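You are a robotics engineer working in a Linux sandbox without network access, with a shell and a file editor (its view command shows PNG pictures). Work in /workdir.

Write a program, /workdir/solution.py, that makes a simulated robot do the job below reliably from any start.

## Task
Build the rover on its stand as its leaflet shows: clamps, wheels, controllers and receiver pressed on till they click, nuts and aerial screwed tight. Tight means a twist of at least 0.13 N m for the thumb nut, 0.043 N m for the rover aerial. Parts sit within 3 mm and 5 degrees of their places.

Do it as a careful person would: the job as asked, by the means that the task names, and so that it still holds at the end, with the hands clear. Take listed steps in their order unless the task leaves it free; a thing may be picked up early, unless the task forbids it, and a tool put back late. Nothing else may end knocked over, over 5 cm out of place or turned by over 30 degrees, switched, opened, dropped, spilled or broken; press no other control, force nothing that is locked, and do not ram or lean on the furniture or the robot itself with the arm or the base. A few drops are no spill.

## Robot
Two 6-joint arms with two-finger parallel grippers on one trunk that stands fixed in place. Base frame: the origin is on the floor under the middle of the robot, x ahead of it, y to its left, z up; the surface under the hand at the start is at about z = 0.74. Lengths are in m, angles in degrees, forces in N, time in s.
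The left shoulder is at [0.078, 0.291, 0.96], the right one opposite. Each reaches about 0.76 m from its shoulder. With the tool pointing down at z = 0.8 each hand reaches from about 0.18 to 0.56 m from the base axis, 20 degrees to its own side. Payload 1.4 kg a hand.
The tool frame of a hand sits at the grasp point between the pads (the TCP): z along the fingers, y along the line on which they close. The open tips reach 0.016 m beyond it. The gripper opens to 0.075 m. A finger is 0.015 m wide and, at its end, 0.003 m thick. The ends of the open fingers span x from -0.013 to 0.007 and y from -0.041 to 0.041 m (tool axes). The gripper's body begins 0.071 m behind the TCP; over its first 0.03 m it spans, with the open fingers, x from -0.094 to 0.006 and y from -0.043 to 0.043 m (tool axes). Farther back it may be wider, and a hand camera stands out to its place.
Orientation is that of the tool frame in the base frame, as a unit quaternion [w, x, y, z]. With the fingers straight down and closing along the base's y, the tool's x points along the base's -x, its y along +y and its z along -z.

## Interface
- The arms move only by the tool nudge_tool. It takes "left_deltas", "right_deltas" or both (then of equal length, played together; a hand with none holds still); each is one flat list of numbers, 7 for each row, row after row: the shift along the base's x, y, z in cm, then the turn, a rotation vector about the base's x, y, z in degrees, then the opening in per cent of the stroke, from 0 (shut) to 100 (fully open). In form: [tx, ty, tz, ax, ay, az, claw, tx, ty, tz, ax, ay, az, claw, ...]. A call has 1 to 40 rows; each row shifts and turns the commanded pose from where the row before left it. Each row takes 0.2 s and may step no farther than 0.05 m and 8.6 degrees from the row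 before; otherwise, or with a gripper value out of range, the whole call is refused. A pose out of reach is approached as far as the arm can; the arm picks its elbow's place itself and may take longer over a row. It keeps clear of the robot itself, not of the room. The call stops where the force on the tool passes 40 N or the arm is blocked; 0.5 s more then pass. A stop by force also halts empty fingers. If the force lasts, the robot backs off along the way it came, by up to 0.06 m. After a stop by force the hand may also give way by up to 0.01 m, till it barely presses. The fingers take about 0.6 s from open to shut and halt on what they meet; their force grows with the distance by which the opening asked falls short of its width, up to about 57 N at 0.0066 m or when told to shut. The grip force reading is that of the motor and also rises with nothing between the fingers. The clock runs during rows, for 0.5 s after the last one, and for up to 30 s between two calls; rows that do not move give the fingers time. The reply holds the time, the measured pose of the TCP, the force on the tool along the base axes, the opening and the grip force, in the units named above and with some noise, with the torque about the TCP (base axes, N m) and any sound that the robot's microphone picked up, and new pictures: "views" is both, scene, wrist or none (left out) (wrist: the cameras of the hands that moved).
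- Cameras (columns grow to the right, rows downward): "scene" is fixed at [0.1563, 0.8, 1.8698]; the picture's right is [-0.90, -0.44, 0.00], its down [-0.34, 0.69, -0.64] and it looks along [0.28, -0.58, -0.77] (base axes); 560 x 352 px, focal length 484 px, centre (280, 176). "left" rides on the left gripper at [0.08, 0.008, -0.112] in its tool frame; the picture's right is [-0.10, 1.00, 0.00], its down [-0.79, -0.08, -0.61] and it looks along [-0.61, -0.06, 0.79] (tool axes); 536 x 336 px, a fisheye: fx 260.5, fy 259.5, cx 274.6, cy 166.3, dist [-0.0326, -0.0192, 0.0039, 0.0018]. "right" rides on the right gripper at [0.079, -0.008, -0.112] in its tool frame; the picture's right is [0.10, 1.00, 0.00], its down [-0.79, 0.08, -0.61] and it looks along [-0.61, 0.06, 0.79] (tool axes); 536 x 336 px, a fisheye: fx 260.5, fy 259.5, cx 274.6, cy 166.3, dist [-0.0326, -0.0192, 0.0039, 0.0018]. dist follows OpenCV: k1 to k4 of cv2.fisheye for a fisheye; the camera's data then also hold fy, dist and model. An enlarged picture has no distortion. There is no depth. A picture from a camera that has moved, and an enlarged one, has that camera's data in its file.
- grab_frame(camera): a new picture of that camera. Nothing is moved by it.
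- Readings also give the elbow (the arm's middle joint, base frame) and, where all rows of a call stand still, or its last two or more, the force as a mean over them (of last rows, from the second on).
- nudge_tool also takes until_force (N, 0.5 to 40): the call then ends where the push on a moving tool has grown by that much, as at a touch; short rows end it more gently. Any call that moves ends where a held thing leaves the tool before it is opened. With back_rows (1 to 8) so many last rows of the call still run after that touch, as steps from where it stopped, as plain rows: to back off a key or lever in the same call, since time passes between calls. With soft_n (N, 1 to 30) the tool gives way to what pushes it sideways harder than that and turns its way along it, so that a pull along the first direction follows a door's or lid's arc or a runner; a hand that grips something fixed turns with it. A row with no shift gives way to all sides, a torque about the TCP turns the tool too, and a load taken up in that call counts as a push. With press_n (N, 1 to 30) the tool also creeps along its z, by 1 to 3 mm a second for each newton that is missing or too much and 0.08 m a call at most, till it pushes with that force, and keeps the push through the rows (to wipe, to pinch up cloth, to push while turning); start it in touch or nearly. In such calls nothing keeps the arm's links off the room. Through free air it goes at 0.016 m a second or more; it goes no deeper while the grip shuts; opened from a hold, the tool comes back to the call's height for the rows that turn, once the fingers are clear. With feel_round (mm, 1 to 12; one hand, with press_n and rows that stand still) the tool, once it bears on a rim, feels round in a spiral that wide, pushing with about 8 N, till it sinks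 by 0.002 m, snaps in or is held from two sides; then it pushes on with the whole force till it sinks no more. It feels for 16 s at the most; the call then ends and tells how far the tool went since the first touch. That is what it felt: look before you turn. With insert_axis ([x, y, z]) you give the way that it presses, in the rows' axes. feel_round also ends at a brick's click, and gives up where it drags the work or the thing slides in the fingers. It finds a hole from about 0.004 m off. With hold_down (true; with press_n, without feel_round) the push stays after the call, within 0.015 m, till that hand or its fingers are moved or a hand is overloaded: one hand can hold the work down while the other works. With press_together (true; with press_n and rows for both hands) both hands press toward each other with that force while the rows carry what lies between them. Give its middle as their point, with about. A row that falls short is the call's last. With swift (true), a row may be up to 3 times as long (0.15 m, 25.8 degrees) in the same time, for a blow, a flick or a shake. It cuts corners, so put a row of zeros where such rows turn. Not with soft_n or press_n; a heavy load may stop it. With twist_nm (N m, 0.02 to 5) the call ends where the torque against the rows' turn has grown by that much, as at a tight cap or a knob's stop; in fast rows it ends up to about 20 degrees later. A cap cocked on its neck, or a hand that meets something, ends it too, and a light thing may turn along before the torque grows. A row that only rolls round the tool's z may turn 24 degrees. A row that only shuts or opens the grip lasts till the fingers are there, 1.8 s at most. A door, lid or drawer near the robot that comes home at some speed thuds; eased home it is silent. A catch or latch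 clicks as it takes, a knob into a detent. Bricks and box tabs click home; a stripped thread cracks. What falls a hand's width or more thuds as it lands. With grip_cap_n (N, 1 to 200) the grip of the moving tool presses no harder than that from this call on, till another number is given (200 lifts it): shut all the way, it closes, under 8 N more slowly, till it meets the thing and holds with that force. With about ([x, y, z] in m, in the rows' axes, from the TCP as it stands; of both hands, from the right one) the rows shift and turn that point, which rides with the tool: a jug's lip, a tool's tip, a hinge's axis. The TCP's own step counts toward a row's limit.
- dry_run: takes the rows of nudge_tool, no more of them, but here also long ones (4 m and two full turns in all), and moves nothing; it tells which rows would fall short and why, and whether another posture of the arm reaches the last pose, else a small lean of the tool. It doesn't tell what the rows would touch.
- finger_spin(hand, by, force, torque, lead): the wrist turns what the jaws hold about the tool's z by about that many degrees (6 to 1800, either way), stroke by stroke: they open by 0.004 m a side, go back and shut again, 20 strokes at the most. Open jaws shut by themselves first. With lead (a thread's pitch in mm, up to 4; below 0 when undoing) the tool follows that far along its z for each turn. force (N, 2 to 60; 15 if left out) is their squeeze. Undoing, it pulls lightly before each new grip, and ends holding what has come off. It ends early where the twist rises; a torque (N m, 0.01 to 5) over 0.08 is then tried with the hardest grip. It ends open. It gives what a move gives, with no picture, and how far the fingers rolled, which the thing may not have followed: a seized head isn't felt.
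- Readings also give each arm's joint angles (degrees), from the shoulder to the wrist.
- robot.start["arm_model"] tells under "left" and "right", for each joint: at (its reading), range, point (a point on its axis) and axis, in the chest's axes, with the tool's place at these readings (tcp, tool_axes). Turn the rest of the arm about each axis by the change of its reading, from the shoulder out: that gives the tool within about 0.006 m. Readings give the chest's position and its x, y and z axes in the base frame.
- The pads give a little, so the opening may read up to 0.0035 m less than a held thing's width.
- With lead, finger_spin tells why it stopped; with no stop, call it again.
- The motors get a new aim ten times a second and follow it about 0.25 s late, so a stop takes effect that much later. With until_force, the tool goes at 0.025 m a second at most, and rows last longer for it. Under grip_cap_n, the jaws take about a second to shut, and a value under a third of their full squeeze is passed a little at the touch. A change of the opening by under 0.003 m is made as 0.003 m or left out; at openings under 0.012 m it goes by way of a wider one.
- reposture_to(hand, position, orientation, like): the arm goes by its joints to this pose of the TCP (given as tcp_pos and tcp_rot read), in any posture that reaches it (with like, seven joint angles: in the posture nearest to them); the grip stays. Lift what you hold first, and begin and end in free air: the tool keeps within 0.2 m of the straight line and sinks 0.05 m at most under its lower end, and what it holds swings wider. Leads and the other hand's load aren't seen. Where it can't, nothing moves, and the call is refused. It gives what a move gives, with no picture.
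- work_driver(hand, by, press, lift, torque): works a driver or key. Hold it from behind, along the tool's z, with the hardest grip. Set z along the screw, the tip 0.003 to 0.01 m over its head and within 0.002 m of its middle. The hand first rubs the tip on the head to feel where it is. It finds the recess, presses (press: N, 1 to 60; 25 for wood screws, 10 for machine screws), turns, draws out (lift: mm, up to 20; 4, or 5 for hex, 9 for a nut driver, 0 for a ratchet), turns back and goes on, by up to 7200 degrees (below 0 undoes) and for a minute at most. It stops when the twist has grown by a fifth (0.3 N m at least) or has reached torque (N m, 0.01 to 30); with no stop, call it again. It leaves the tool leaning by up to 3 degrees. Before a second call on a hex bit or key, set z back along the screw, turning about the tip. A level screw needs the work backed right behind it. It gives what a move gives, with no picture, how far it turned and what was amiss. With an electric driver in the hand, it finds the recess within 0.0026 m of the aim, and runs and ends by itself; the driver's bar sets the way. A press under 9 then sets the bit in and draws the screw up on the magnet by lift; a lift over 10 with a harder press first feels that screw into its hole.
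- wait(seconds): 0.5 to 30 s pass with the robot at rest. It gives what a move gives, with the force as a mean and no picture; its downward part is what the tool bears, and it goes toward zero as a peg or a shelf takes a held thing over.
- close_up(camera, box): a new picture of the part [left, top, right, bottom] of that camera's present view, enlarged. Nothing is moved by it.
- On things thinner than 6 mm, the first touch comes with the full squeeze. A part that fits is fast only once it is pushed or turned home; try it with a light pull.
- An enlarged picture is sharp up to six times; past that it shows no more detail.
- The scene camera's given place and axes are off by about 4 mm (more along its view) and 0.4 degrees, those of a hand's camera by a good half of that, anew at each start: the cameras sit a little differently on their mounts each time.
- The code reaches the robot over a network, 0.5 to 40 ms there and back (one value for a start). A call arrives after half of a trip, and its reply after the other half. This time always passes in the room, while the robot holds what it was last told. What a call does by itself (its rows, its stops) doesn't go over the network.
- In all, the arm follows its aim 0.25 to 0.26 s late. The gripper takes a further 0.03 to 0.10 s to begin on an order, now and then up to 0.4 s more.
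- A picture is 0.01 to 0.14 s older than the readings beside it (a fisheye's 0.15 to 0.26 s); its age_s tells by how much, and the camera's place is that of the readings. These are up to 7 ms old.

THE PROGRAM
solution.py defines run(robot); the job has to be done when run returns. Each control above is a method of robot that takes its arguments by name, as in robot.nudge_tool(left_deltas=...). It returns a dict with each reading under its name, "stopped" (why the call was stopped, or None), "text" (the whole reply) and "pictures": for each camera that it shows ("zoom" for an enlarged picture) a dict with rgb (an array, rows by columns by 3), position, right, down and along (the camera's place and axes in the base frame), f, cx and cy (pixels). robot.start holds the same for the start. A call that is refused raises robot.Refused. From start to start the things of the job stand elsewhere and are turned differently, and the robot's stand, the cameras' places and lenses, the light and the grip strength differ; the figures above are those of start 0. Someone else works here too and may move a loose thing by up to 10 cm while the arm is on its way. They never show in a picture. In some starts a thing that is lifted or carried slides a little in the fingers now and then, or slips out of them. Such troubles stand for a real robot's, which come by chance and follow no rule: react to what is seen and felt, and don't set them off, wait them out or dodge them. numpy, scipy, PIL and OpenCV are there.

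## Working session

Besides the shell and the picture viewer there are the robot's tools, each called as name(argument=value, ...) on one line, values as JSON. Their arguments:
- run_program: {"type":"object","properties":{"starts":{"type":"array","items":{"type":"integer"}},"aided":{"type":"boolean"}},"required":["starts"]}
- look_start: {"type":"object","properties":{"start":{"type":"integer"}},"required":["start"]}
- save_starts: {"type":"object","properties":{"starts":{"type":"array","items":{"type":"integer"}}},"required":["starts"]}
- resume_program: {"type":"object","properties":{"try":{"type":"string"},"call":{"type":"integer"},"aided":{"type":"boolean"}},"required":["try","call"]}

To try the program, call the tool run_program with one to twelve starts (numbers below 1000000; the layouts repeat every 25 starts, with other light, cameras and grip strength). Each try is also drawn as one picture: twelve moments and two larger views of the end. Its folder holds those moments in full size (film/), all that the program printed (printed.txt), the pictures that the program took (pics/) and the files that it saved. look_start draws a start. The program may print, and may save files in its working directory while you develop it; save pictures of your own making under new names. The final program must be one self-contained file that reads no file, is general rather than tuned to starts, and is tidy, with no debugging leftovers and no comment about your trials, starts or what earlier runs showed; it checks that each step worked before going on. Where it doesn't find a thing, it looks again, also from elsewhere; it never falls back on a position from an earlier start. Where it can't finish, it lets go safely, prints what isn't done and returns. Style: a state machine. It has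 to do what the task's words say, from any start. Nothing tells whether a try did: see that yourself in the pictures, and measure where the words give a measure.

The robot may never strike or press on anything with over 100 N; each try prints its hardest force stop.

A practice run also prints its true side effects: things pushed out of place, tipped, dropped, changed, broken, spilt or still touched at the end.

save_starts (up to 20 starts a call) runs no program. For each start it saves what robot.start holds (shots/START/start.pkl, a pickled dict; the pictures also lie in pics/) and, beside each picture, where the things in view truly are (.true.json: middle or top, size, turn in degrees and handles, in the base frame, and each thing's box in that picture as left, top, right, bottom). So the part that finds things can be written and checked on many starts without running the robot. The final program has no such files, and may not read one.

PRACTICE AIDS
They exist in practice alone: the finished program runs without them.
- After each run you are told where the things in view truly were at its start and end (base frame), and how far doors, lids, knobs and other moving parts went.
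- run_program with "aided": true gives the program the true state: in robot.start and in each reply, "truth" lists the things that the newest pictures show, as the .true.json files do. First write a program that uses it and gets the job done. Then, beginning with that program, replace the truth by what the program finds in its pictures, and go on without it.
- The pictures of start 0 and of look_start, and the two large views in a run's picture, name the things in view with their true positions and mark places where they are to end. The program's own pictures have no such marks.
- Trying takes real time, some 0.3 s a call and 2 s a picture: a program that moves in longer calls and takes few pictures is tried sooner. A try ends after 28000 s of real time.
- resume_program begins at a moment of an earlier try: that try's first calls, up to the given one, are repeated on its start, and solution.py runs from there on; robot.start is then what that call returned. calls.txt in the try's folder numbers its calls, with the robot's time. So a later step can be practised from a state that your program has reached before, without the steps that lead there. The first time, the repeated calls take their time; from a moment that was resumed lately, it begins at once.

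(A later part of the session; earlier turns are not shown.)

```bash
cd /workdir; cat src/f_plan.py
```

```text
from e_world import *  #dev


# ---------------------------------------------------------------- grips and where the hand fits

PAD = np.array([0, 0, 11 * MM])
LEANS = range(-30, 56, 5)
HOVER, HEADROOM = 0.045, 0.095
FIRST_TURN = 45
FINGERTIP = np.array([(x, y, 16) for x in (-5.6, 6) for y in (-2.8, 2.8)]) * MM
FINGER_FACE = np.array([(x, 0, z) for z in np.arange(-5, 16.1) for x in np.linspace(6, np.interp(z, (-5.5, 16), (-22, -5.6)), 7)]) * MM


def pinches(sites, width, leans=LEANS, cost=0.0, yaws=(0, 180)):
    """Ways to pinch a lying part. A site has the closing line as its y, and its origin where the fingertips end."""
    found = []
    for site, lean, yaw in itertools.product(sites, leans, yaws):
        R, a = tool_axes(yaw, lean), np.radians(abs(lean))
        M = site @ pose(R, UP * (5 * np.cos(a) + 6 * np.sin(a)) * MM - R @ PAD)
        found.append(SimpleNamespace(pose=M, width=width * MM, cost=cost + abs(lean - 15) / 100))
    return found


def about_x(height, angle):
    return shift(z=height) @ pose(rx(angle))


def shaft_pinches():
    """Pinches of a motor's shaft, each as near to the collar as the outline of the fingers allows."""
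    grips = pinches([about_x(9.9, roll) @ shift(z=-5.5) for roll in range(-40, 50, 10)], 5, range(-30, 31, 10))
    for grip in grips:
        x, y, z = move(grip.pose, FINGER_FACE).T / MM
        grip.pose = shift(20.3 - x[np.hypot(y, z - 9.9) < 4].min()) @ grip.pose
    return grips


CROSS = pose(rz(90))
GRIPS = {
    'motor': shaft_pinches()
    + pinches([about_x(9.9, roll) @ shift(-13, 0, -3) for roll in range(-30, 31, 10)], 20, range(-30, 51, 10), 0.5)
    + pinches([shift(-8, 0, 5) @ CROSS], 41.1, cost=1),
    'clamp': pinches([shift(x, -4.45, 2.5) for x in (-32, -26, -16, 16, 26, 32)], 8.9, range(-35, 51, 5)),
    'wheel': pinches([shift(x, 0, 36) for x in (-8, 0, 8)], 19.6),
    'battery': pinches([shift(0, 0, 8)], 34.8) + pinches([shift(x, 0, 8) for x in (-22, 22)], 34.8, cost=1)
    + pinches([shift(0, 0, 8) @ CROSS], 69.8, cost=2),
    'deck': pinches([shift(0, 0, 1.8)], 52) + pinches([shift(x, 0, 1.8) for x in (-30, 30)], 52, cost=0.5)
    + pinches([shift(x, 0, 1.8) for x in (-65, 65)], 52, cost=1.5),
    'nut': pinches([shift(z=5.5)], 19.6, yaws=(0,)),
    'controller': pinches([shift(z=10.3) @ CROSS], 26.9) + pinches([shift(z=10.3)], 19.6, cost=0.3),
    'receiver': pinches([shift(z=6.5) @ CROSS], 33.8) + pinches([shift(z=6.5)], 21.8, cost=0.3),
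    'aerial': pinches([shift(z=15)], 12.6, yaws=(0,)) + pinches([shift(-2.5, 0, 12)], 12.6, range(35, 56, 5), 2, (0,)),
}
TURNS = {'motor': 4, 'clamp': 2, 'battery': 2, 'controller': 2, 'nut': 24, 'aerial': 24}


@functools.lru_cache
def likenesses(name):
    """The turns of a part that leave it looking the same."""
    n = TURNS.get(name, 1)
    return np.array([pose(rz(360 * k / n)) for k in range(n)])


@functools.lru_cache
def grip_poses(name):
    """The tool's pose in the part's frame, for each likeness and grip."""
    return likenesses(name)[:, None] @ inv(KINDS[name].rests[0]) @ np.array([grip.pose for grip in GRIPS[name]])


def way_out(T):
    """The direction in which open fingers come to and leave the tool pose T."""
    d = UP - T[..., 2:3, 1] * T[..., :3, 1] - 0.2 * T[..., :3, 2]
    return d / np.linalg.norm(d, axis=-1, keepdims=True)


@functools.lru_cache(64)
def hand_shape(width):
    """The hand's faces and corners; its body counts as some millimetres larger than it is."""
    solids = fingers(width) + PALM
    extra = np.array([0, 0.5, 2] * 2 + [4] * len(PALM)) * MM
    return (np.vstack([s.normals for s in solids]), np.concatenate([s.offsets + e for s, e in zip(solids, extra)]),
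            np.vstack([s.corners for s in solids]), np.repeat(extra, 8))


def distances(T, width, points):
    """How far the hand keeps from each of the points; 1 for those well beside or before it."""
    normals, offsets, corners, _ = hand_shape(round(width, 3))
    local, found = move(inv(T), points), np.ones(len(points))
    near = (np.abs(local[:, 1]) < corners[:, 1].max() + 0.008) & (local[:, 2] < 0.024)
    found[near] = (local[near] @ normals.T - offsets).reshape(near.sum(), len(offsets) // 6, 6).max(2).min(1)
    return found


def clearance(T, width, points):
    """How far the hand keeps from the points and from the table."""
    _, _, corners, extra = hand_shape(round(width, 3))
    return distances(T, width, points).min(initial=(move(T, corners)[:, 2] - extra).min() - TABLE)


def wrist_clear(arm, T, points):
    frames = links(arm.hand, inverse(arm.hand, T))
    joints = np.array([move(frames[2], np.array([-ELBOW_STEP, 0, FORE - 0.06])), frames[3][:3, 3], frames[4][:3, 3]])
    low = joints[joints[:, 2] < points[:, 2].max(initial=0) + 0.047]
    return joints[:, 2].min() > TABLE + 0.047 and all(np.linalg.norm(points - j, axis=1).min() > 0.047 for j in low)


class Station:
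    """A part's pose, where it is to be taken or left (along way_in), with what stands round it. Rates the grips there."""

    def __init__(self, name, M, around, way_in=None, thing=None, skewed=False, turning=False):
        self.name, self.pose, self.around, self.way_in, self.thing, self.turning = name, M, around, way_in, thing, turning
        self.tools, self.own, self.known = M @ grip_poses(name), move(thing.pose if thing else M, SURFACES[name]), {}
        self.slacks = ((3, 0), (1.5, 0.3)) if way_in is not None else ((14, 1), (9, 1.3)) if skewed else ((7, 0), (4, 0.3), (2.5, 0.8))

    def strain(self, arm):
        """For each likeness and grip, the arm's strain; where it cannot get there, it is infinite."""
        if arm not in self.known:
            T = self.tools
            room = np.minimum(arm.room(T), arm.room(nudged(T, HOVER * way_out(T))) + 1)
            lowest = (T[..., 2, :3] @ hand_shape(0.01)[2].T - hand_shape(0.01)[3]).min(-1) + T[..., 2, 3]
            cost = np.where((room > 1) & (lowest > TABLE), arm.strain(T, room), np.inf)
            self.known[arm] = np.maximum(cost, np.roll(cost, FIRST_TURN // 15, 0)) if self.turning else cost
        return self.known[arm]

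    def space(self, v, g):
        """The widest opening that there is room for, and the cost of how tight it is; or None."""
        if (v, g) not in self.known:
            T, width = self.tools[v, g], GRIPS[self.name][g].width
            around = self.around[np.abs(self.around - T[:3, 3] + 0.09 * T[:3, 2]).max(1) < 0.15]
            points, self.known[v, g] = np.vstack([around, self.own]), None
            shut = [(nudged(T, d * (UP if self.way_in is None else self.way_in)), width, around) for d in (0, 0.012)]
            for slack, cost in self.slacks:
                opening, least = min(width + 2 * slack * MM, STROKE), 2.5 * MM
                for trial in shut + [(nudged(T, d * way_out(T)), opening, points) for d in (0, 0.01, 0.025, HOVER)]:
                    least = min(least, clearance(*trial)) if least > 0.6 * MM else least
                if least > 0.6 * MM:
                    self.known[v, g] = opening, cost + 0.5 * (2.5 - least / MM)
                    break
        return self.known[v, g]

    def hold(self, arm, g):
        """The best way for the arm to have grip g here, or None."""
        strain = self.strain(arm)[:, g]
        for v in np.argsort(strain)[:min(np.isfinite(strain).sum(), 10)]:
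            if self.space(v, g) and wrist_clear(arm, self.tools[v, g], self.around):
                opening, cost = self.space(v, g)
                return SimpleNamespace(thing=self.thing, tool=self.tools[v, g], part=self.pose @ likenesses(self.name)[v],
                                       width=GRIPS[self.name][g].width, opening=opening, cost=cost + strain[v])
        return None

    def can_take(self, arms):
        return any(self.hold(arm, g) for arm in arms for g in np.argsort(self.strain(arm).min(0)))


def cheapest(options):
    return min((option for option in options if option), key=lambda option: option.cost, default=None)


def hopes(arms, sources, targets):
    """For each way to pair them, the least that each grip can cost, going by the arms' reach alone."""
    own = np.array([grip.cost for grip in GRIPS[sources[0].name]])
    return [(own + source.strain(arm).min(0) + target.strain(arm).min(0), arm, source, target)
            for arm, source, target in itertools.product(arms, sources, targets)]


def hope(arms, sources, targets):
    return min(costs.min() for costs, *_ in hopes(arms, sources, targets))


def best_carry(arms, sources, targets):
    """The best way for one arm to carry a part from one of the sources to one of the targets, or None."""
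    options = [(cost, g, *pair) for costs, *pair in hopes(arms, sources, targets) for g, cost in enumerate(costs)]
    best = None
    for least, g, arm, source, target in sorted(options, key=lambda option: option[0]):
        if least >= (best.cost - 0.1 if best else np.inf):
            break
        leave = target.hold(arm, g)
        take = leave and source.hold(arm, g)
        if take:
            cost = GRIPS[source.name][g].cost + take.cost + leave.cost
            best = cheapest([best, SimpleNamespace(arm=arm, take=take, leave=leave, cost=cost, staged=False)])
    return best


POKES = np.array([pose(tool_axes(yaw, lean) @ rz(roll)) for yaw, lean, roll in itertools.product(
    range(-90, 91, 15), (0, 10, 20, 30, 40, 45, 50, 55, 60, 65, 70, 80), (0, -60, 60, -90, 90))])
WIGGLES = np.array([pose(turn_matrix(v)) for v in itertools.product((0, -1.5, 1.5), repeat=3)])


def fingertip_on(tools, point, push):
    """The tool poses, shifted so that the shut fingers touch the point with what is foremost along push."""
    tips = FINGERTIP @ tools[:, :3, :3].transpose(0, 2, 1)
    touching = np.exp((tips @ push - (tips @ push).max(1, keepdims=True)) / (0.4 * MM))[..., None]
    return nudged(tools, point - tools[:, :3, 3] - (tips * touching).sum(1) / touching.sum(1))


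def pokes(arms, point, push, around, force, margin=2.5 * MM):
    """The arms and poses in which shut fingers can press on a point along the direction push, best first."""
    tools = fingertip_on(POKES[POKES[:, :3, 2] @ push > 0.3], point, push)
    around, found = around[np.linalg.norm(around - point, axis=1) < 0.32], []
    for arm in arms:
        rooms = np.minimum(arm.room(tools), arm.room(nudged(tools, -0.025 * push)))
        for T, room in zip(tools[rooms > 2], rooms[rooms > 2]):
            pushed, excess = arm.straightest(T, push, point, force) if force > 5 else (push, 0)
            slant = np.linalg.norm(np.cross(pushed, push)) / force
            found.append((arm.strain(T, room) + 1 - T[:3, 2] @ push + 0.3 * abs(T[2, 1]) + 2 * slant + 3 * excess, arm, T))
    for _, arm, T in sorted(found, key=lambda f: f[0]):
        if all(clearance(nudged(T, -d * push), 0.0, around) > margin for d in (0, 0.012, 0.025)) and wrist_clear(arm, T, around):
            yield arm, T


def vice(hub, yaw, lean, tilt, aside):
    """A grip with one finger on the inside of the chassis's wall, that far aside from a wheel's axis, and the other on
    the wheel, whose outer face is at hub. Returns the tool's pose on the chassis, the width, and how far off the axis it presses."""
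    side, R = np.sign(hub[1]), tool_axes(yaw, lean, tilt)
    outward, face = side * R[:, 1], FINGER_FACE @ R.T
    place = np.array([hub[0] + aside, 0, 9 * MM]) - (face[-4, 0], 0, face[:, 2].min())
    place[1] = side * (WALL_INSIDE * MM - (side * face[face[:, 2] + place[2] < WALL_TOP * MM, 1]).max())
    widths = (hub[1] - place[1] - face[:, 1]) / outward[1]
    off_axis = np.linalg.norm((place + face + widths[:, None] * outward - hub)[:, ::2], axis=1)
    width = widths[off_axis < max(24 * MM, off_axis.min() + MM)].max()
    return pose(R, place + outward * width / 2), width, off_axis[np.abs(widths - width) < 0.2 * MM].min()


def vices(arms, base, hub, around):
    """The arms, tool poses and openings with which the fingers can squeeze a wheel home against the wall, best first."""
    found = []
    for yaw, lean, tilt, aside in itertools.product((-24, -18, -12, 12, 18, 24), range(-20, 51, 10), (-3, 0, 3, 6), range(15, 31, 3)):
        side = np.sign(hub[1])
        T, width, off_axis = vice(hub, yaw, lean, side * tilt, side * np.sign(yaw) * aside * MM)
        for arm in arms:
            room = arm.room(np.array([base @ T, nudged(base @ T, HOVER * way_out(base @ T))])).min()
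            if room > 1 and off_axis < 14 * MM:
                found.append((arm.strain(base @ T, room) + off_axis / (4 * MM) + abs(yaw) / 40, arm, base @ T, width + 5 * MM))
    around = around[np.linalg.norm(around - move(base, hub), axis=1) < 0.3]
    for errors in ((-2.5 * MM, 2.5 * MM), (0,)):
        for _, arm, T, opening in sorted(found, key=lambda f: f[0]):
            trials = (nudged(T, d * way_out(T) + error * base[:3, 0]) for d in (0, 0.01, 0.025) for error in errors)
            if all(clearance(M, opening, around) > 1.2 * MM - abs(errors[0]) / 3 for M in trials) and wrist_clear(arm, T, around):
                yield arm, T, opening


def glide(arm, T, points, around, least):
    """Tool poses that keep the fingertip on each of the points in turn, turning a little where hand or joints
    would run short of room; or None."""
    path = []
    for point in points:
        tools = fingertip_on(WIGGLES @ T, point, -UP)
        near = around[distances(tools[0], 0.0, around) < 0.012]
        ease = np.minimum([clearance(M, 0.0, near) / MM for M in tools], np.minimum(2 * arm.room(tools) - 5, 3))
        if ease.max() < least:
            return None
        T = tools[ease.argmax()]
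        path.append(T)
    return path


def longest_run(free):
    """The longest run of true entries, counted downward round a ring."""
    count, best = len(free), []
    for first in range(count):
        run = list(itertools.takewhile(lambda v: free[v], ((first - k) % count for k in range(count))))
        best = max(best, run, key=len)
    return best


def best_arc(arms, station):
    """An arm and its tool poses along the longest clockwise turn of a part on its stud, if it can with a well bent elbow."""
    best = (None, [])
    for elbow in (ELBOW_STEADY + 5, ELBOW_STEADY - 8, 0):
        options = [(longest_run((station.strain(arm)[:, g] < 1.1) & (arm.joints(station.tools[:, g])[:, 2] > elbow)), arm, g)
                   for arm in arms for g, grip in enumerate(GRIPS[station.name]) if grip.cost < 1]
        for run, arm, g in sorted(options, key=lambda option: -len(option[0])):
            if len(run) > len(best[1]):
                run = longest_run([v in run and bool(station.space(v, g)) and station.space(v, g)[1] < 0.8
                                   and wrist_clear(arm, station.tools[v, g], station.around) for v in range(len(station.tools))])
                best = max(best, (arm, station.tools[run, g]), key=lambda b: len(b[1]))
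        if len(best[1]) > 4:
            break
    return best


def depth_in(points, shape):
    """How far each of the points lies inside the outline that a shape has from above."""
    hull = cv2.convexHull((shape[:, :2] / MM).astype(np.float32))
    return np.array([cv2.pointPolygonTest(hull, (float(x), float(y)), True) for x, y in points[:, :2] / MM]) * MM


def top_spots(thing):
    """Some points, spread over a part's top, that a fingertip can rest on."""
    shape = move(thing.pose, SURFACES[thing.name])
    body = max(thing.solids, key=lambda s: np.ptp(s.corners, axis=0).prod() / len(s.corners) ** 0.5)
    corners = move(thing.pose, body.corners)
    spots = corners.mean(0) + np.array(list(itertools.product(range(-46, 47, 2), range(-46, 47, 2), [0]))) * MM
    spots, chosen = spots[depth_in(spots, corners) > 2.8 * MM], [corners.mean(0)]
    for _ in range(12):
        chosen.append(spots[cKDTree(chosen).query(spots)[0].argmax()])
    return np.array([(*p[:2], shape[np.linalg.norm((shape - p)[:, :2], axis=1) < 6 * MM, 2].max(initial=TABLE)) for p in chosen])


def drag_spots(thing, tops, angle):
    """Where a fingertip can move a part toward a heading, each with a cost and the force to bear down with: behind the
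    part and below its top, or else on its top, so far back that the table's friction cannot tip it."""
    shape, ahead = move(thing.pose, SURFACES[thing.name]), rz(angle)[:, 0]
    line = shape.mean(0) - np.arange(0, 0.11, MM)[:, None] * ahead
    behind = line[np.argmax(depth_in(line, shape) < -7 * MM)]
    away = np.linalg.norm((shape - behind)[:, :2], axis=1)
    top = shape[away < away.min() + 6 * MM, 2].max()
    found = [(cost, (*behind[:2], max(top - depth * MM, TABLE + 4 * MM)), 0.0) for depth, cost in ((9, 0), (5, 0.4))]
    firm = depth_in(tops + (tops[:, 2:] - TABLE) * ahead, shape[shape[:, 2] < TABLE + 0.008])
    return found + [(4 - 0.3 * min(firm[k] / MM, 9), tuple(tops[k]), 2.5) for k in np.argsort(-firm)[:6] if firm[k] > -3 * MM]


def best_drag(arms, thing, around, later):
    """An arm, the tool poses along which its shut fingers drag a part to a nearer or freer place, away from what
    stands round it now and later, and the force to bear down with; or None."""
    shape, tops = move(thing.pose, SURFACES[thing.name]), top_spots(thing)
    middle, present, future = shape.mean(0), cKDTree(around[:, :2]), cKDTree(later[:, :2])
    around = around[np.linalg.norm(around - middle, axis=1) < 0.35]
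    least, options = min(present.query(shape[::3, :2])[0].min() - 0.5 * MM, 5 * MM), []

    def badness(way):
        room = future.query(shape[::3, :2] + way[:2])[0].min()
        return 30 * max(stretch(middle + way) - 0.58, 0) - 30 * min(room, 0.035) + 2 * np.linalg.norm(way)

    @functools.cache
    def starts(spot, tight):
        found = itertools.islice(pokes(arms, np.array(spot), -UP, around, 2, (-8 if tight else 2.5) * MM), 5)
        return [(arm, glide(arm, T, np.array([spot] * 6), around, -np.inf)[-1]) for arm, T in found]

    for angle in range(0, 360, 15):
        spots = drag_spots(thing, tops, angle)
        for way in np.outer((0.03, 0.06, 0.09, 0.12), rz(angle)[:, 0]):
            free = all(present.query(shape[::3, :2] + k * way[:2])[0].min() > least for k in np.linspace(0.1, 1, 10))
            gain = badness(0 * way) - badness(way)
            if free and within_reach(middle + 1.2 * way) and gain > -0.3:
                options += [(10 * (gain < 0.4) - gain + cost + 1.5 * tight, way, spot, force, tight)
                            for cost, spot, force in spots for tight in (False, True)]
    for _, way, spot, force, tight in sorted(options, key=lambda option: option[0]):
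        for arm, T in starts(spot, tight):
            path = glide(arm, T, np.linspace(spot, spot + way, int(np.linalg.norm(way) / 0.006) + 1), around, -2.5 if tight else 1.5)
            if path:
                return arm, np.array(path), force
    return None
```

```bash
cd /workdir; cat src/g_job.py
```

```text
from f_plan import *  #dev


# ---------------------------------------------------------------- the job

PARK = np.array([0, -50, 110, 85, 90, 0.0])
STANCES = ((25, 0, 0), (25, 0, 70), (35, 35, 30), (55, 0, 0), (40, 0, 0, 0.22), (35, -35, -30), (25, 0, -70), (10, 0, 0))
SEARCH_ORDER = (('chassis',), ('rack',), ('holder', 'deck', 'battery'),
                ('clamp', 'motor', 'nut', 'controller', 'receiver', 'wheel', 'aerial'))
SWEEP = [(x, y) for i, y in enumerate((-0.09, -0.27, -0.45, 0.09, 0.27, 0.45)) for x in (0.38, 0.55, 0.72)[::(-1) ** i]]
THREADS = {'nut': SimpleNamespace(length=4.6, pitch=0.8, tight=0.13, grip=50),
           'aerial': SimpleNamespace(length=3.5, pitch=0.8, tight=0.043, grip=28)}


class Seat:
    """A part's place on its base. The part comes from the side way, can first touch at the height rim (mm), is in
    its seat below the height inside, and is then left to rest, pressed till it clicks, poked or squeezed home, or
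    screwed down."""

    def __init__(self, name, base, home, rim, inside, finish='rest', way=(0, 0, 1), poses=None):
        self.name, self.base, self.home, self.poses = name, base, home, poses or [home]
        self.rim, self.inside, self.finish, self.way = rim * MM, inside * MM, finish, np.array(way, float)
        self.sway = ((0,), (0,))
        self.thing, self.fast, self.done = None, False, False


def motor_seat(x, side):
    """A motor comes down a little too far out, to pass the socket, and then moves in, to pass the wall."""
    seat = Seat('motor', 'chassis', shift(x, side * 35.4, 10) @ pose(rz(90 * side) @ ry(90)), SOCKET_TOP, 2.5)
    seat.sway = ((16.5, 18.5), (-0.6, 1.4))
    return seat


def clamp_seat(x):
    """A clamp is held with a finger under it, so it is left with its peg half in, leaning away from the hand."""
    poses = [shift(x, 0, SOCKET_TOP - 3.8) @ pose(ry(10) @ rx(side)) @ shift(z=12) @ CROSS for side in (-4, 4)]
    return Seat('clamp', 'chassis', shift(x, 0, SOCKET_TOP) @ CROSS, 5, 0.9, 'poke', poses=poses)


def wheel_seat(x, side):
    """A wheel is slid onto its shaft with a finger behind it, for which there is room only a little short of home."""
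    home = shift(x, side * 63, 10) @ pose(rz(90 - 90 * side) @ rx(-90))
    return Seat('wheel', 'chassis', home, 10, 3.5, 'squeeze', (0, side, 0), [shift(y=2 * side) @ home])


def screw_seat(name, x, foot, top):
    """A threaded part is left where its thread begins."""
    start = foot + THREADS[name].length
    return Seat(name, 'deck', shift(x, 0, foot), top - start, (top - start) / 2, 'screw', poses=[shift(x, 0, start)])


def leaflet():
    """The steps in the leaflet's order; within a step, the far places come first."""
    corners = list(itertools.product((AXLE, -AXLE), (1, -1)))
    return [*[motor_seat(x, s) for x, s in corners], clamp_seat(AXLE), clamp_seat(-AXLE),
            *[wheel_seat(x, s) for x, s in corners],
            Seat('battery', 'chassis', np.eye(4), 5.4, 2.7),
            Seat('deck', 'chassis', shift(z=POST_TOP), STUD_TOP - POST_TOP, 3),
            *[screw_seat('nut', x, DECK_FLOOR, STUD_TOP - POST_TOP) for x in (POST, -POST)],
            *[Seat('controller', 'deck', shift(x, 0, DECK_FLOOR + 1) @ CROSS, 3.3, 2.3, 'click') for x in (CONTROLLER_X, -CONTROLLER_X)],
            Seat('receiver', 'deck', shift(RECEIVER_X, 0, DECK_FLOOR + 1) @ CROSS, 3.3, 2.3, 'click'),
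            screw_seat('aerial', MAST, MAST_FOOT, MAST_TOP)]


class Workbench:
    """The two arms and what is known of the things before them, with the basic moves and looks."""

    def __init__(self, robot):
        self.robot, self.arms = robot, [Arm(hand, robot) for hand in SIDE]
        self.arms[0].other, self.arms[1].other = self.arms[::-1]
        self.things, self.frame, self.seats = [], [], leaflet()

    @property
    def chassis(self):
        return self.frame[0]

    def loose(self, name):
        return [t for t in self.things if t.name == name and t.parent is None]

    def missing(self):
        return [name for name in KINDS if sum(t.name == name for t in self.things) < KINDS[name].count]

    def points(self, without=None):
        return np.vstack([move(t.pose, SURFACES[t.name]) for t in self.things if t is not without and t.parent not in self.arms])

    def later_points(self, thing):
        """What will stand round a part by its turn: all that does now, and the parts fitted earlier with their ways in."""
        earlier = itertools.takewhile(lambda seat: seat.name != thing.name, self.seats)
        return np.vstack([self.points(thing)] + [
            move(self.chassis.pose @ nudged(seat.home, d * seat.way), SURFACES[seat.name])
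            for seat in earlier if seat.base == 'chassis' and not seat.done for d in (0, 0.02 * (1 - seat.way[2]))])

    def bodies(self, view, *without):
        """All that may hide something in a view."""
        back = inv(view.pose)
        near = [t for t in self.things if t not in without
                and view.inside(view.pixel(move(back @ t.pose, SURFACES[t.name][::5])), -10).any()]
        hands = []
        if hasattr(view, 'arm'):
            other = view.arm.other
            hands = [(fingers(round(view.width, 4)), view.tool), (fingers(round(other.width, 4)), back @ other.pose)]
        return [(t.solids, back @ t.pose) for t in near] + hands

    # ------------------------------------------------------------ moving

    def travel(self, arm, M, still=1):
        """Goes to M by the joints, with the other arm out of the way."""
        self.park(arm.other)
        self.swing(arm, M, still)

    def park(self, arm):
        if np.abs(inverse(arm.hand, arm.aim) - PARK).max() > 15:
            self.swing(arm, arm.at(PARK), 0)

    def swing(self, arm, M, still):
        """Keeps hand and load high enough over all that stands on the table."""
        shape = hand_shape(STROKE)[2]
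        if arm.load:
            shape = np.vstack([shape, move(arm.load.local, SURFACES[arm.load.name][::10])])
        ceiling = max(TABLE + HEADROOM, self.points()[:, 2].max() + 0.02 if self.things else 0)
        start, end = arm.q, arm.joints(M)
        path = []
        for q in np.linspace(start, end, int(np.abs(end - start).max() / 6) + 2):
            P = arm.at(q)
            P = nudged(P, UP * max(0, ceiling - move(P, shape)[:, 2].min()))
            path.append(arm.at(np.clip(arm.joints(P), LOW, HIGH)))
        arm.sag = arm.sag / 2
        arm.follow(path + [M], still)

    def viewpoint(self, arm, target, lean, side=0.0, roll=0.0, distance=0.11):
        """A tool pose that shows the target, leaned as asked or as much more as the arm's reach needs."""
        for more in range(0, 60, 5):
            R = tool_axes(heading(target - shoulder(arm.hand)), lean + more, side) @ rz(roll)
            M = pose(R, target - distance * R[:, 2])
            M[2, 3] += max(0, TABLE + HEADROOM - move(M, hand_shape(STROKE)[2])[:, 2].min())
            if arm.room(M) > 4:
                return M
        return None

    def openness(self, arm, M, points, without=None):
        """The share of the points that nothing hides from the hand's camera at the tool pose M."""
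        back = inv(M @ arm.mount)
        points = move(back, points)
        bodies = [(t.solids, back @ t.pose) for t in self.things if t is not without and t.parent not in self.arms]
        return np.mean(cast(bodies, points / points[:, 2:])[0] > points[:, 2] - 2 * MM)

    def viewpoints(self, points, without=None, distance=0.11):
        """The arms and tool poses that show the points, best first."""
        found, target = [], points.mean(0)
        for arm, (side, roll) in itertools.product(self.arms, ((0, 0), (0, 90), (0, -90), (30, 0), (-30, 0))):
            M = self.viewpoint(arm, target, 20, side, roll, distance)
            if M is not None:
                far = np.linalg.norm(target - shoulder(arm.hand))
                found.append((self.openness(arm, M, points, without) - (abs(roll) + abs(side)) / 600 - far, arm, M))
        return [f[1:] for f in sorted(found, key=lambda f: -f[0])]

    # ------------------------------------------------------------ looking

    def sight_chassis(self, view, tries=12):
        """The chassis's pose as a hand's view shows it, or None. The arm's calibration learns from the sight."""
        calibration, known = view.arm.calibration, self.chassis.pose
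        solids = self.chassis.solids + [s.moved(t.local) for t in self.frame[1:] for s in t.solids]
        guess, others = inv(view.pose) @ known, self.bodies(view, *self.frame)
        covariance = 2 * calibration.doubt(view, known)
        fit = locate(view, solids, guess, covariance + doubt([0.1] * 3 + [0.4] * 3), others, tries)
        if fit.found < 0.6:
            fit = max(fit, locate(view, solids, guess, covariance + doubt([0.7] * 3 + [3] * 3), others, 60), key=Fit.merit)
        trace('chassis', view, fit, solids, others, guess)  #dev
        if fit.found < 0.45:
            return None
        calibration.add(view, known, fit)
        view.pose = calibration.camera(view)
        return view.pose @ fit.pose

    def measure_camera(self, arm):
        """Finds how the camera sits on the hand from how it sees the fingers."""
        arm.open_to(0.03)
        view = arm.look(move(arm.pose, np.array([0, 0, -0.005])), 0.04)
        solids = fingers(round(view.width, 4), 'grey')
        fit = locate(view, solids, view.tool, doubt([0.2, 0.2, 0.2, 2, 2, 4], inv(view.tool)))
        trace('fingers', view, fit, solids, (), view.tool)  #dev
        arm.open_to(STROKE, 3)
        if fit.found > 0.4:
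            tip = np.array([0, 0, 0.01])
            arm.calibration.camera_shift = tip - move(inv(view.tool) @ fit.pose, tip)

    def calibrate(self, arm):
        """Looks at the chassis from many sides; returns how often it was found."""
        target = move(self.chassis.pose, np.array([0, 0, 0.01]))
        seen = 0
        for stance in STANCES:
            M = self.viewpoint(arm, target, *stance)
            if M is not None:
                self.travel(arm, M, 2)
                if not arm.calibration.sights:
                    self.measure_camera(arm)
                seen += self.sight_chassis(arm.look(target, 0.125), 150 if seen < 3 else 40) is not None
        return seen

    def add(self, thing):
        """Notes a thing with what it holds. The wheels stand in their racks as they will sit on that side of the rover."""
        self.things.append(thing)
        say('   found', thing.name, thing.pose[:3, 3] / MM, thing.merit)  #dev
        if thing.name == 'chassis':
            thing.put(pose(rz(heading(thing.pose[:, 0])), (*thing.pose[:2, 3], TABLE + STAND)))
            self.frame = [thing]
        for name, M in CONTENTS.get(thing.name, []):
            if name in self.missing():
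                turn = 180 if name == 'wheel' and thing.pose[1, 3] < self.chassis.pose[1, 3] else 0
                self.things.append(Thing(name, thing.pose @ M @ pose(ry(turn)), rest=pose(M[:3, :3], UP * M[2, 3])))
                self.things[-1].home = thing

    def discover(self, view):
        """Notes all missing things that a view shows."""
        for names in SEARCH_ORDER:
            if self.frame or 'chassis' in names:
                for thing in detect(view, [n for n in names if n in self.missing()], self.things, self.bodies(view)):
                    self.add(thing)

    def look_from_above(self):
        for arm in self.arms:
            self.park(arm)
        view = overview(self.robot)
        keep(f'overview{len(self.things) or ""}', (view.rgb, view.f, view.centre, view.pose))  #dev
        self.discover(view)

    def look_round(self, point, radius=0.06):
        """Looks for missing things round a point on the table, with a hand's camera."""
        point = np.r_[point[:2], TABLE + 0.008]
        ring = np.array([point + r * radius * rz(a)[:, 0] for r in (0.3, 1) for a in range(0, 360, 30)])
        for arm, M in self.viewpoints(ring, distance=0.18)[:1]:
            arm.claw = 100.0
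            self.travel(arm, M, 2)
            view = arm.look(point, 0.17)
            trace('round', view, Fit(inv(view.pose) @ self.chassis.pose), self.chassis.solids[:2], (), inv(view.pose) @ self.chassis.pose)  #dev
            self.discover(view)

    def sweep(self, names):
        """Looks over the whole table, patch by patch, until none of these kinds is missing."""
        for x, y in SWEEP:
            if set(names) & set(self.missing()):
                self.look_round((x, self.chassis.pose[1, 3] + y))

    # ------------------------------------------------------------ planning

    def staging_places(self, thing):
        """Poses on free parts of the table where a part can be laid down to be taken anew."""
        shape, around = SURFACES[thing.name][::7], cKDTree(self.points(thing)[:, :2])
        sort, middle, places = KINDS[thing.name], self.chassis.pose[1, 3], []
        for yaw in range(0, 20 if thing.name in THREADS else sort.period, 20):
            spots = [pose(rz(yaw), (x, middle + y, TABLE)) @ sort.rests[0]
                     for x in np.arange(0.32, 0.57, 0.04) for y in np.arange(-0.42, 0.33, 0.04)]
            places += [M for M in spots if around.query(move(M, shape)[:, :2], distance_upper_bound=0.022)[0].min() > 1]
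        return places[::1 + len(places) // 250]

    def base_of(self, seat):
        return next(t for t in self.frame if t.name == seat.base)

    def targets(self, seat):
        M, around = self.base_of(seat).pose, self.points(seat.thing)
        return [Station(seat.name, M @ P, around, M[:3, :3] @ seat.way, turning=seat.finish == 'screw') for P in seat.poses]

    def sources(self, things, skews, around=None):
        """The stations of loose parts; at a skew, the shutting fingers are left to turn the part by that much."""
        return [Station(t.name, t.pose @ level(t.pose) @ pose(rz(skew)) @ inv(level(t.pose)),
                        self.points(t) if around is None else around, thing=t, skewed=skew != 0)
                for t in things for skew in skews if not (skew and t.home)]

    def awkward(self, thing):
        """Whether a loose part will be out of reach by its turn, or in the way before it."""
        later = self.later_points(thing)
        if cKDTree(later[len(self.points(thing)):]).query(move(thing.pose, SURFACES[thing.name]))[0].min() < 4 * MM:
            return True
        return not any(station.can_take(self.arms) for station in self.sources([thing], (0, -15, 15), later))

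    def by_stage(self, sources, targets):
        """The best carry of a part to a staging place from which it can go to one of the targets."""
        thing, found = sources[0].thing, []
        around = self.points(thing)
        stages = [Station(thing.name, P, around, UP) for P in self.staging_places(thing)]
        costs = [hope(self.arms, sources, [s]) + hope(self.arms, [s], targets) for s in stages]
        for i in np.argsort(costs)[:min(np.isfinite(costs).sum(), 12)]:
            first = best_carry(self.arms, sources, [stages[i]])
            second = first and best_carry(self.arms, [Station(thing.name, stages[i].pose, around)], targets)
            if second:
                first.cost, first.staged = first.cost + second.cost, True
                found.append(first)
            if len(found) == 4:
                break
        return cheapest(found)

    def route(self, things, seat):
        """The next carry toward a seat: straight there if one grip suits both ends, else to a staging place."""
        targets = self.targets(seat)
        for skews in ((0,), (-15, 15), (-30, 30)):
            sources = [s for s in self.sources(things, skews) if s.can_take(self.arms)]
            direct = [s for s in sources if s.thing.rest is not None]
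            best = best_carry(self.arms, direct, targets) if direct else None
            if best and best.cost < 4:
                return best
            for source in sorted(sources, key=lambda s: min(s.strain(arm).min() for arm in self.arms)):
                best = cheapest([best, self.by_stage([source], targets)])
                if best:
                    return best
        return None
```

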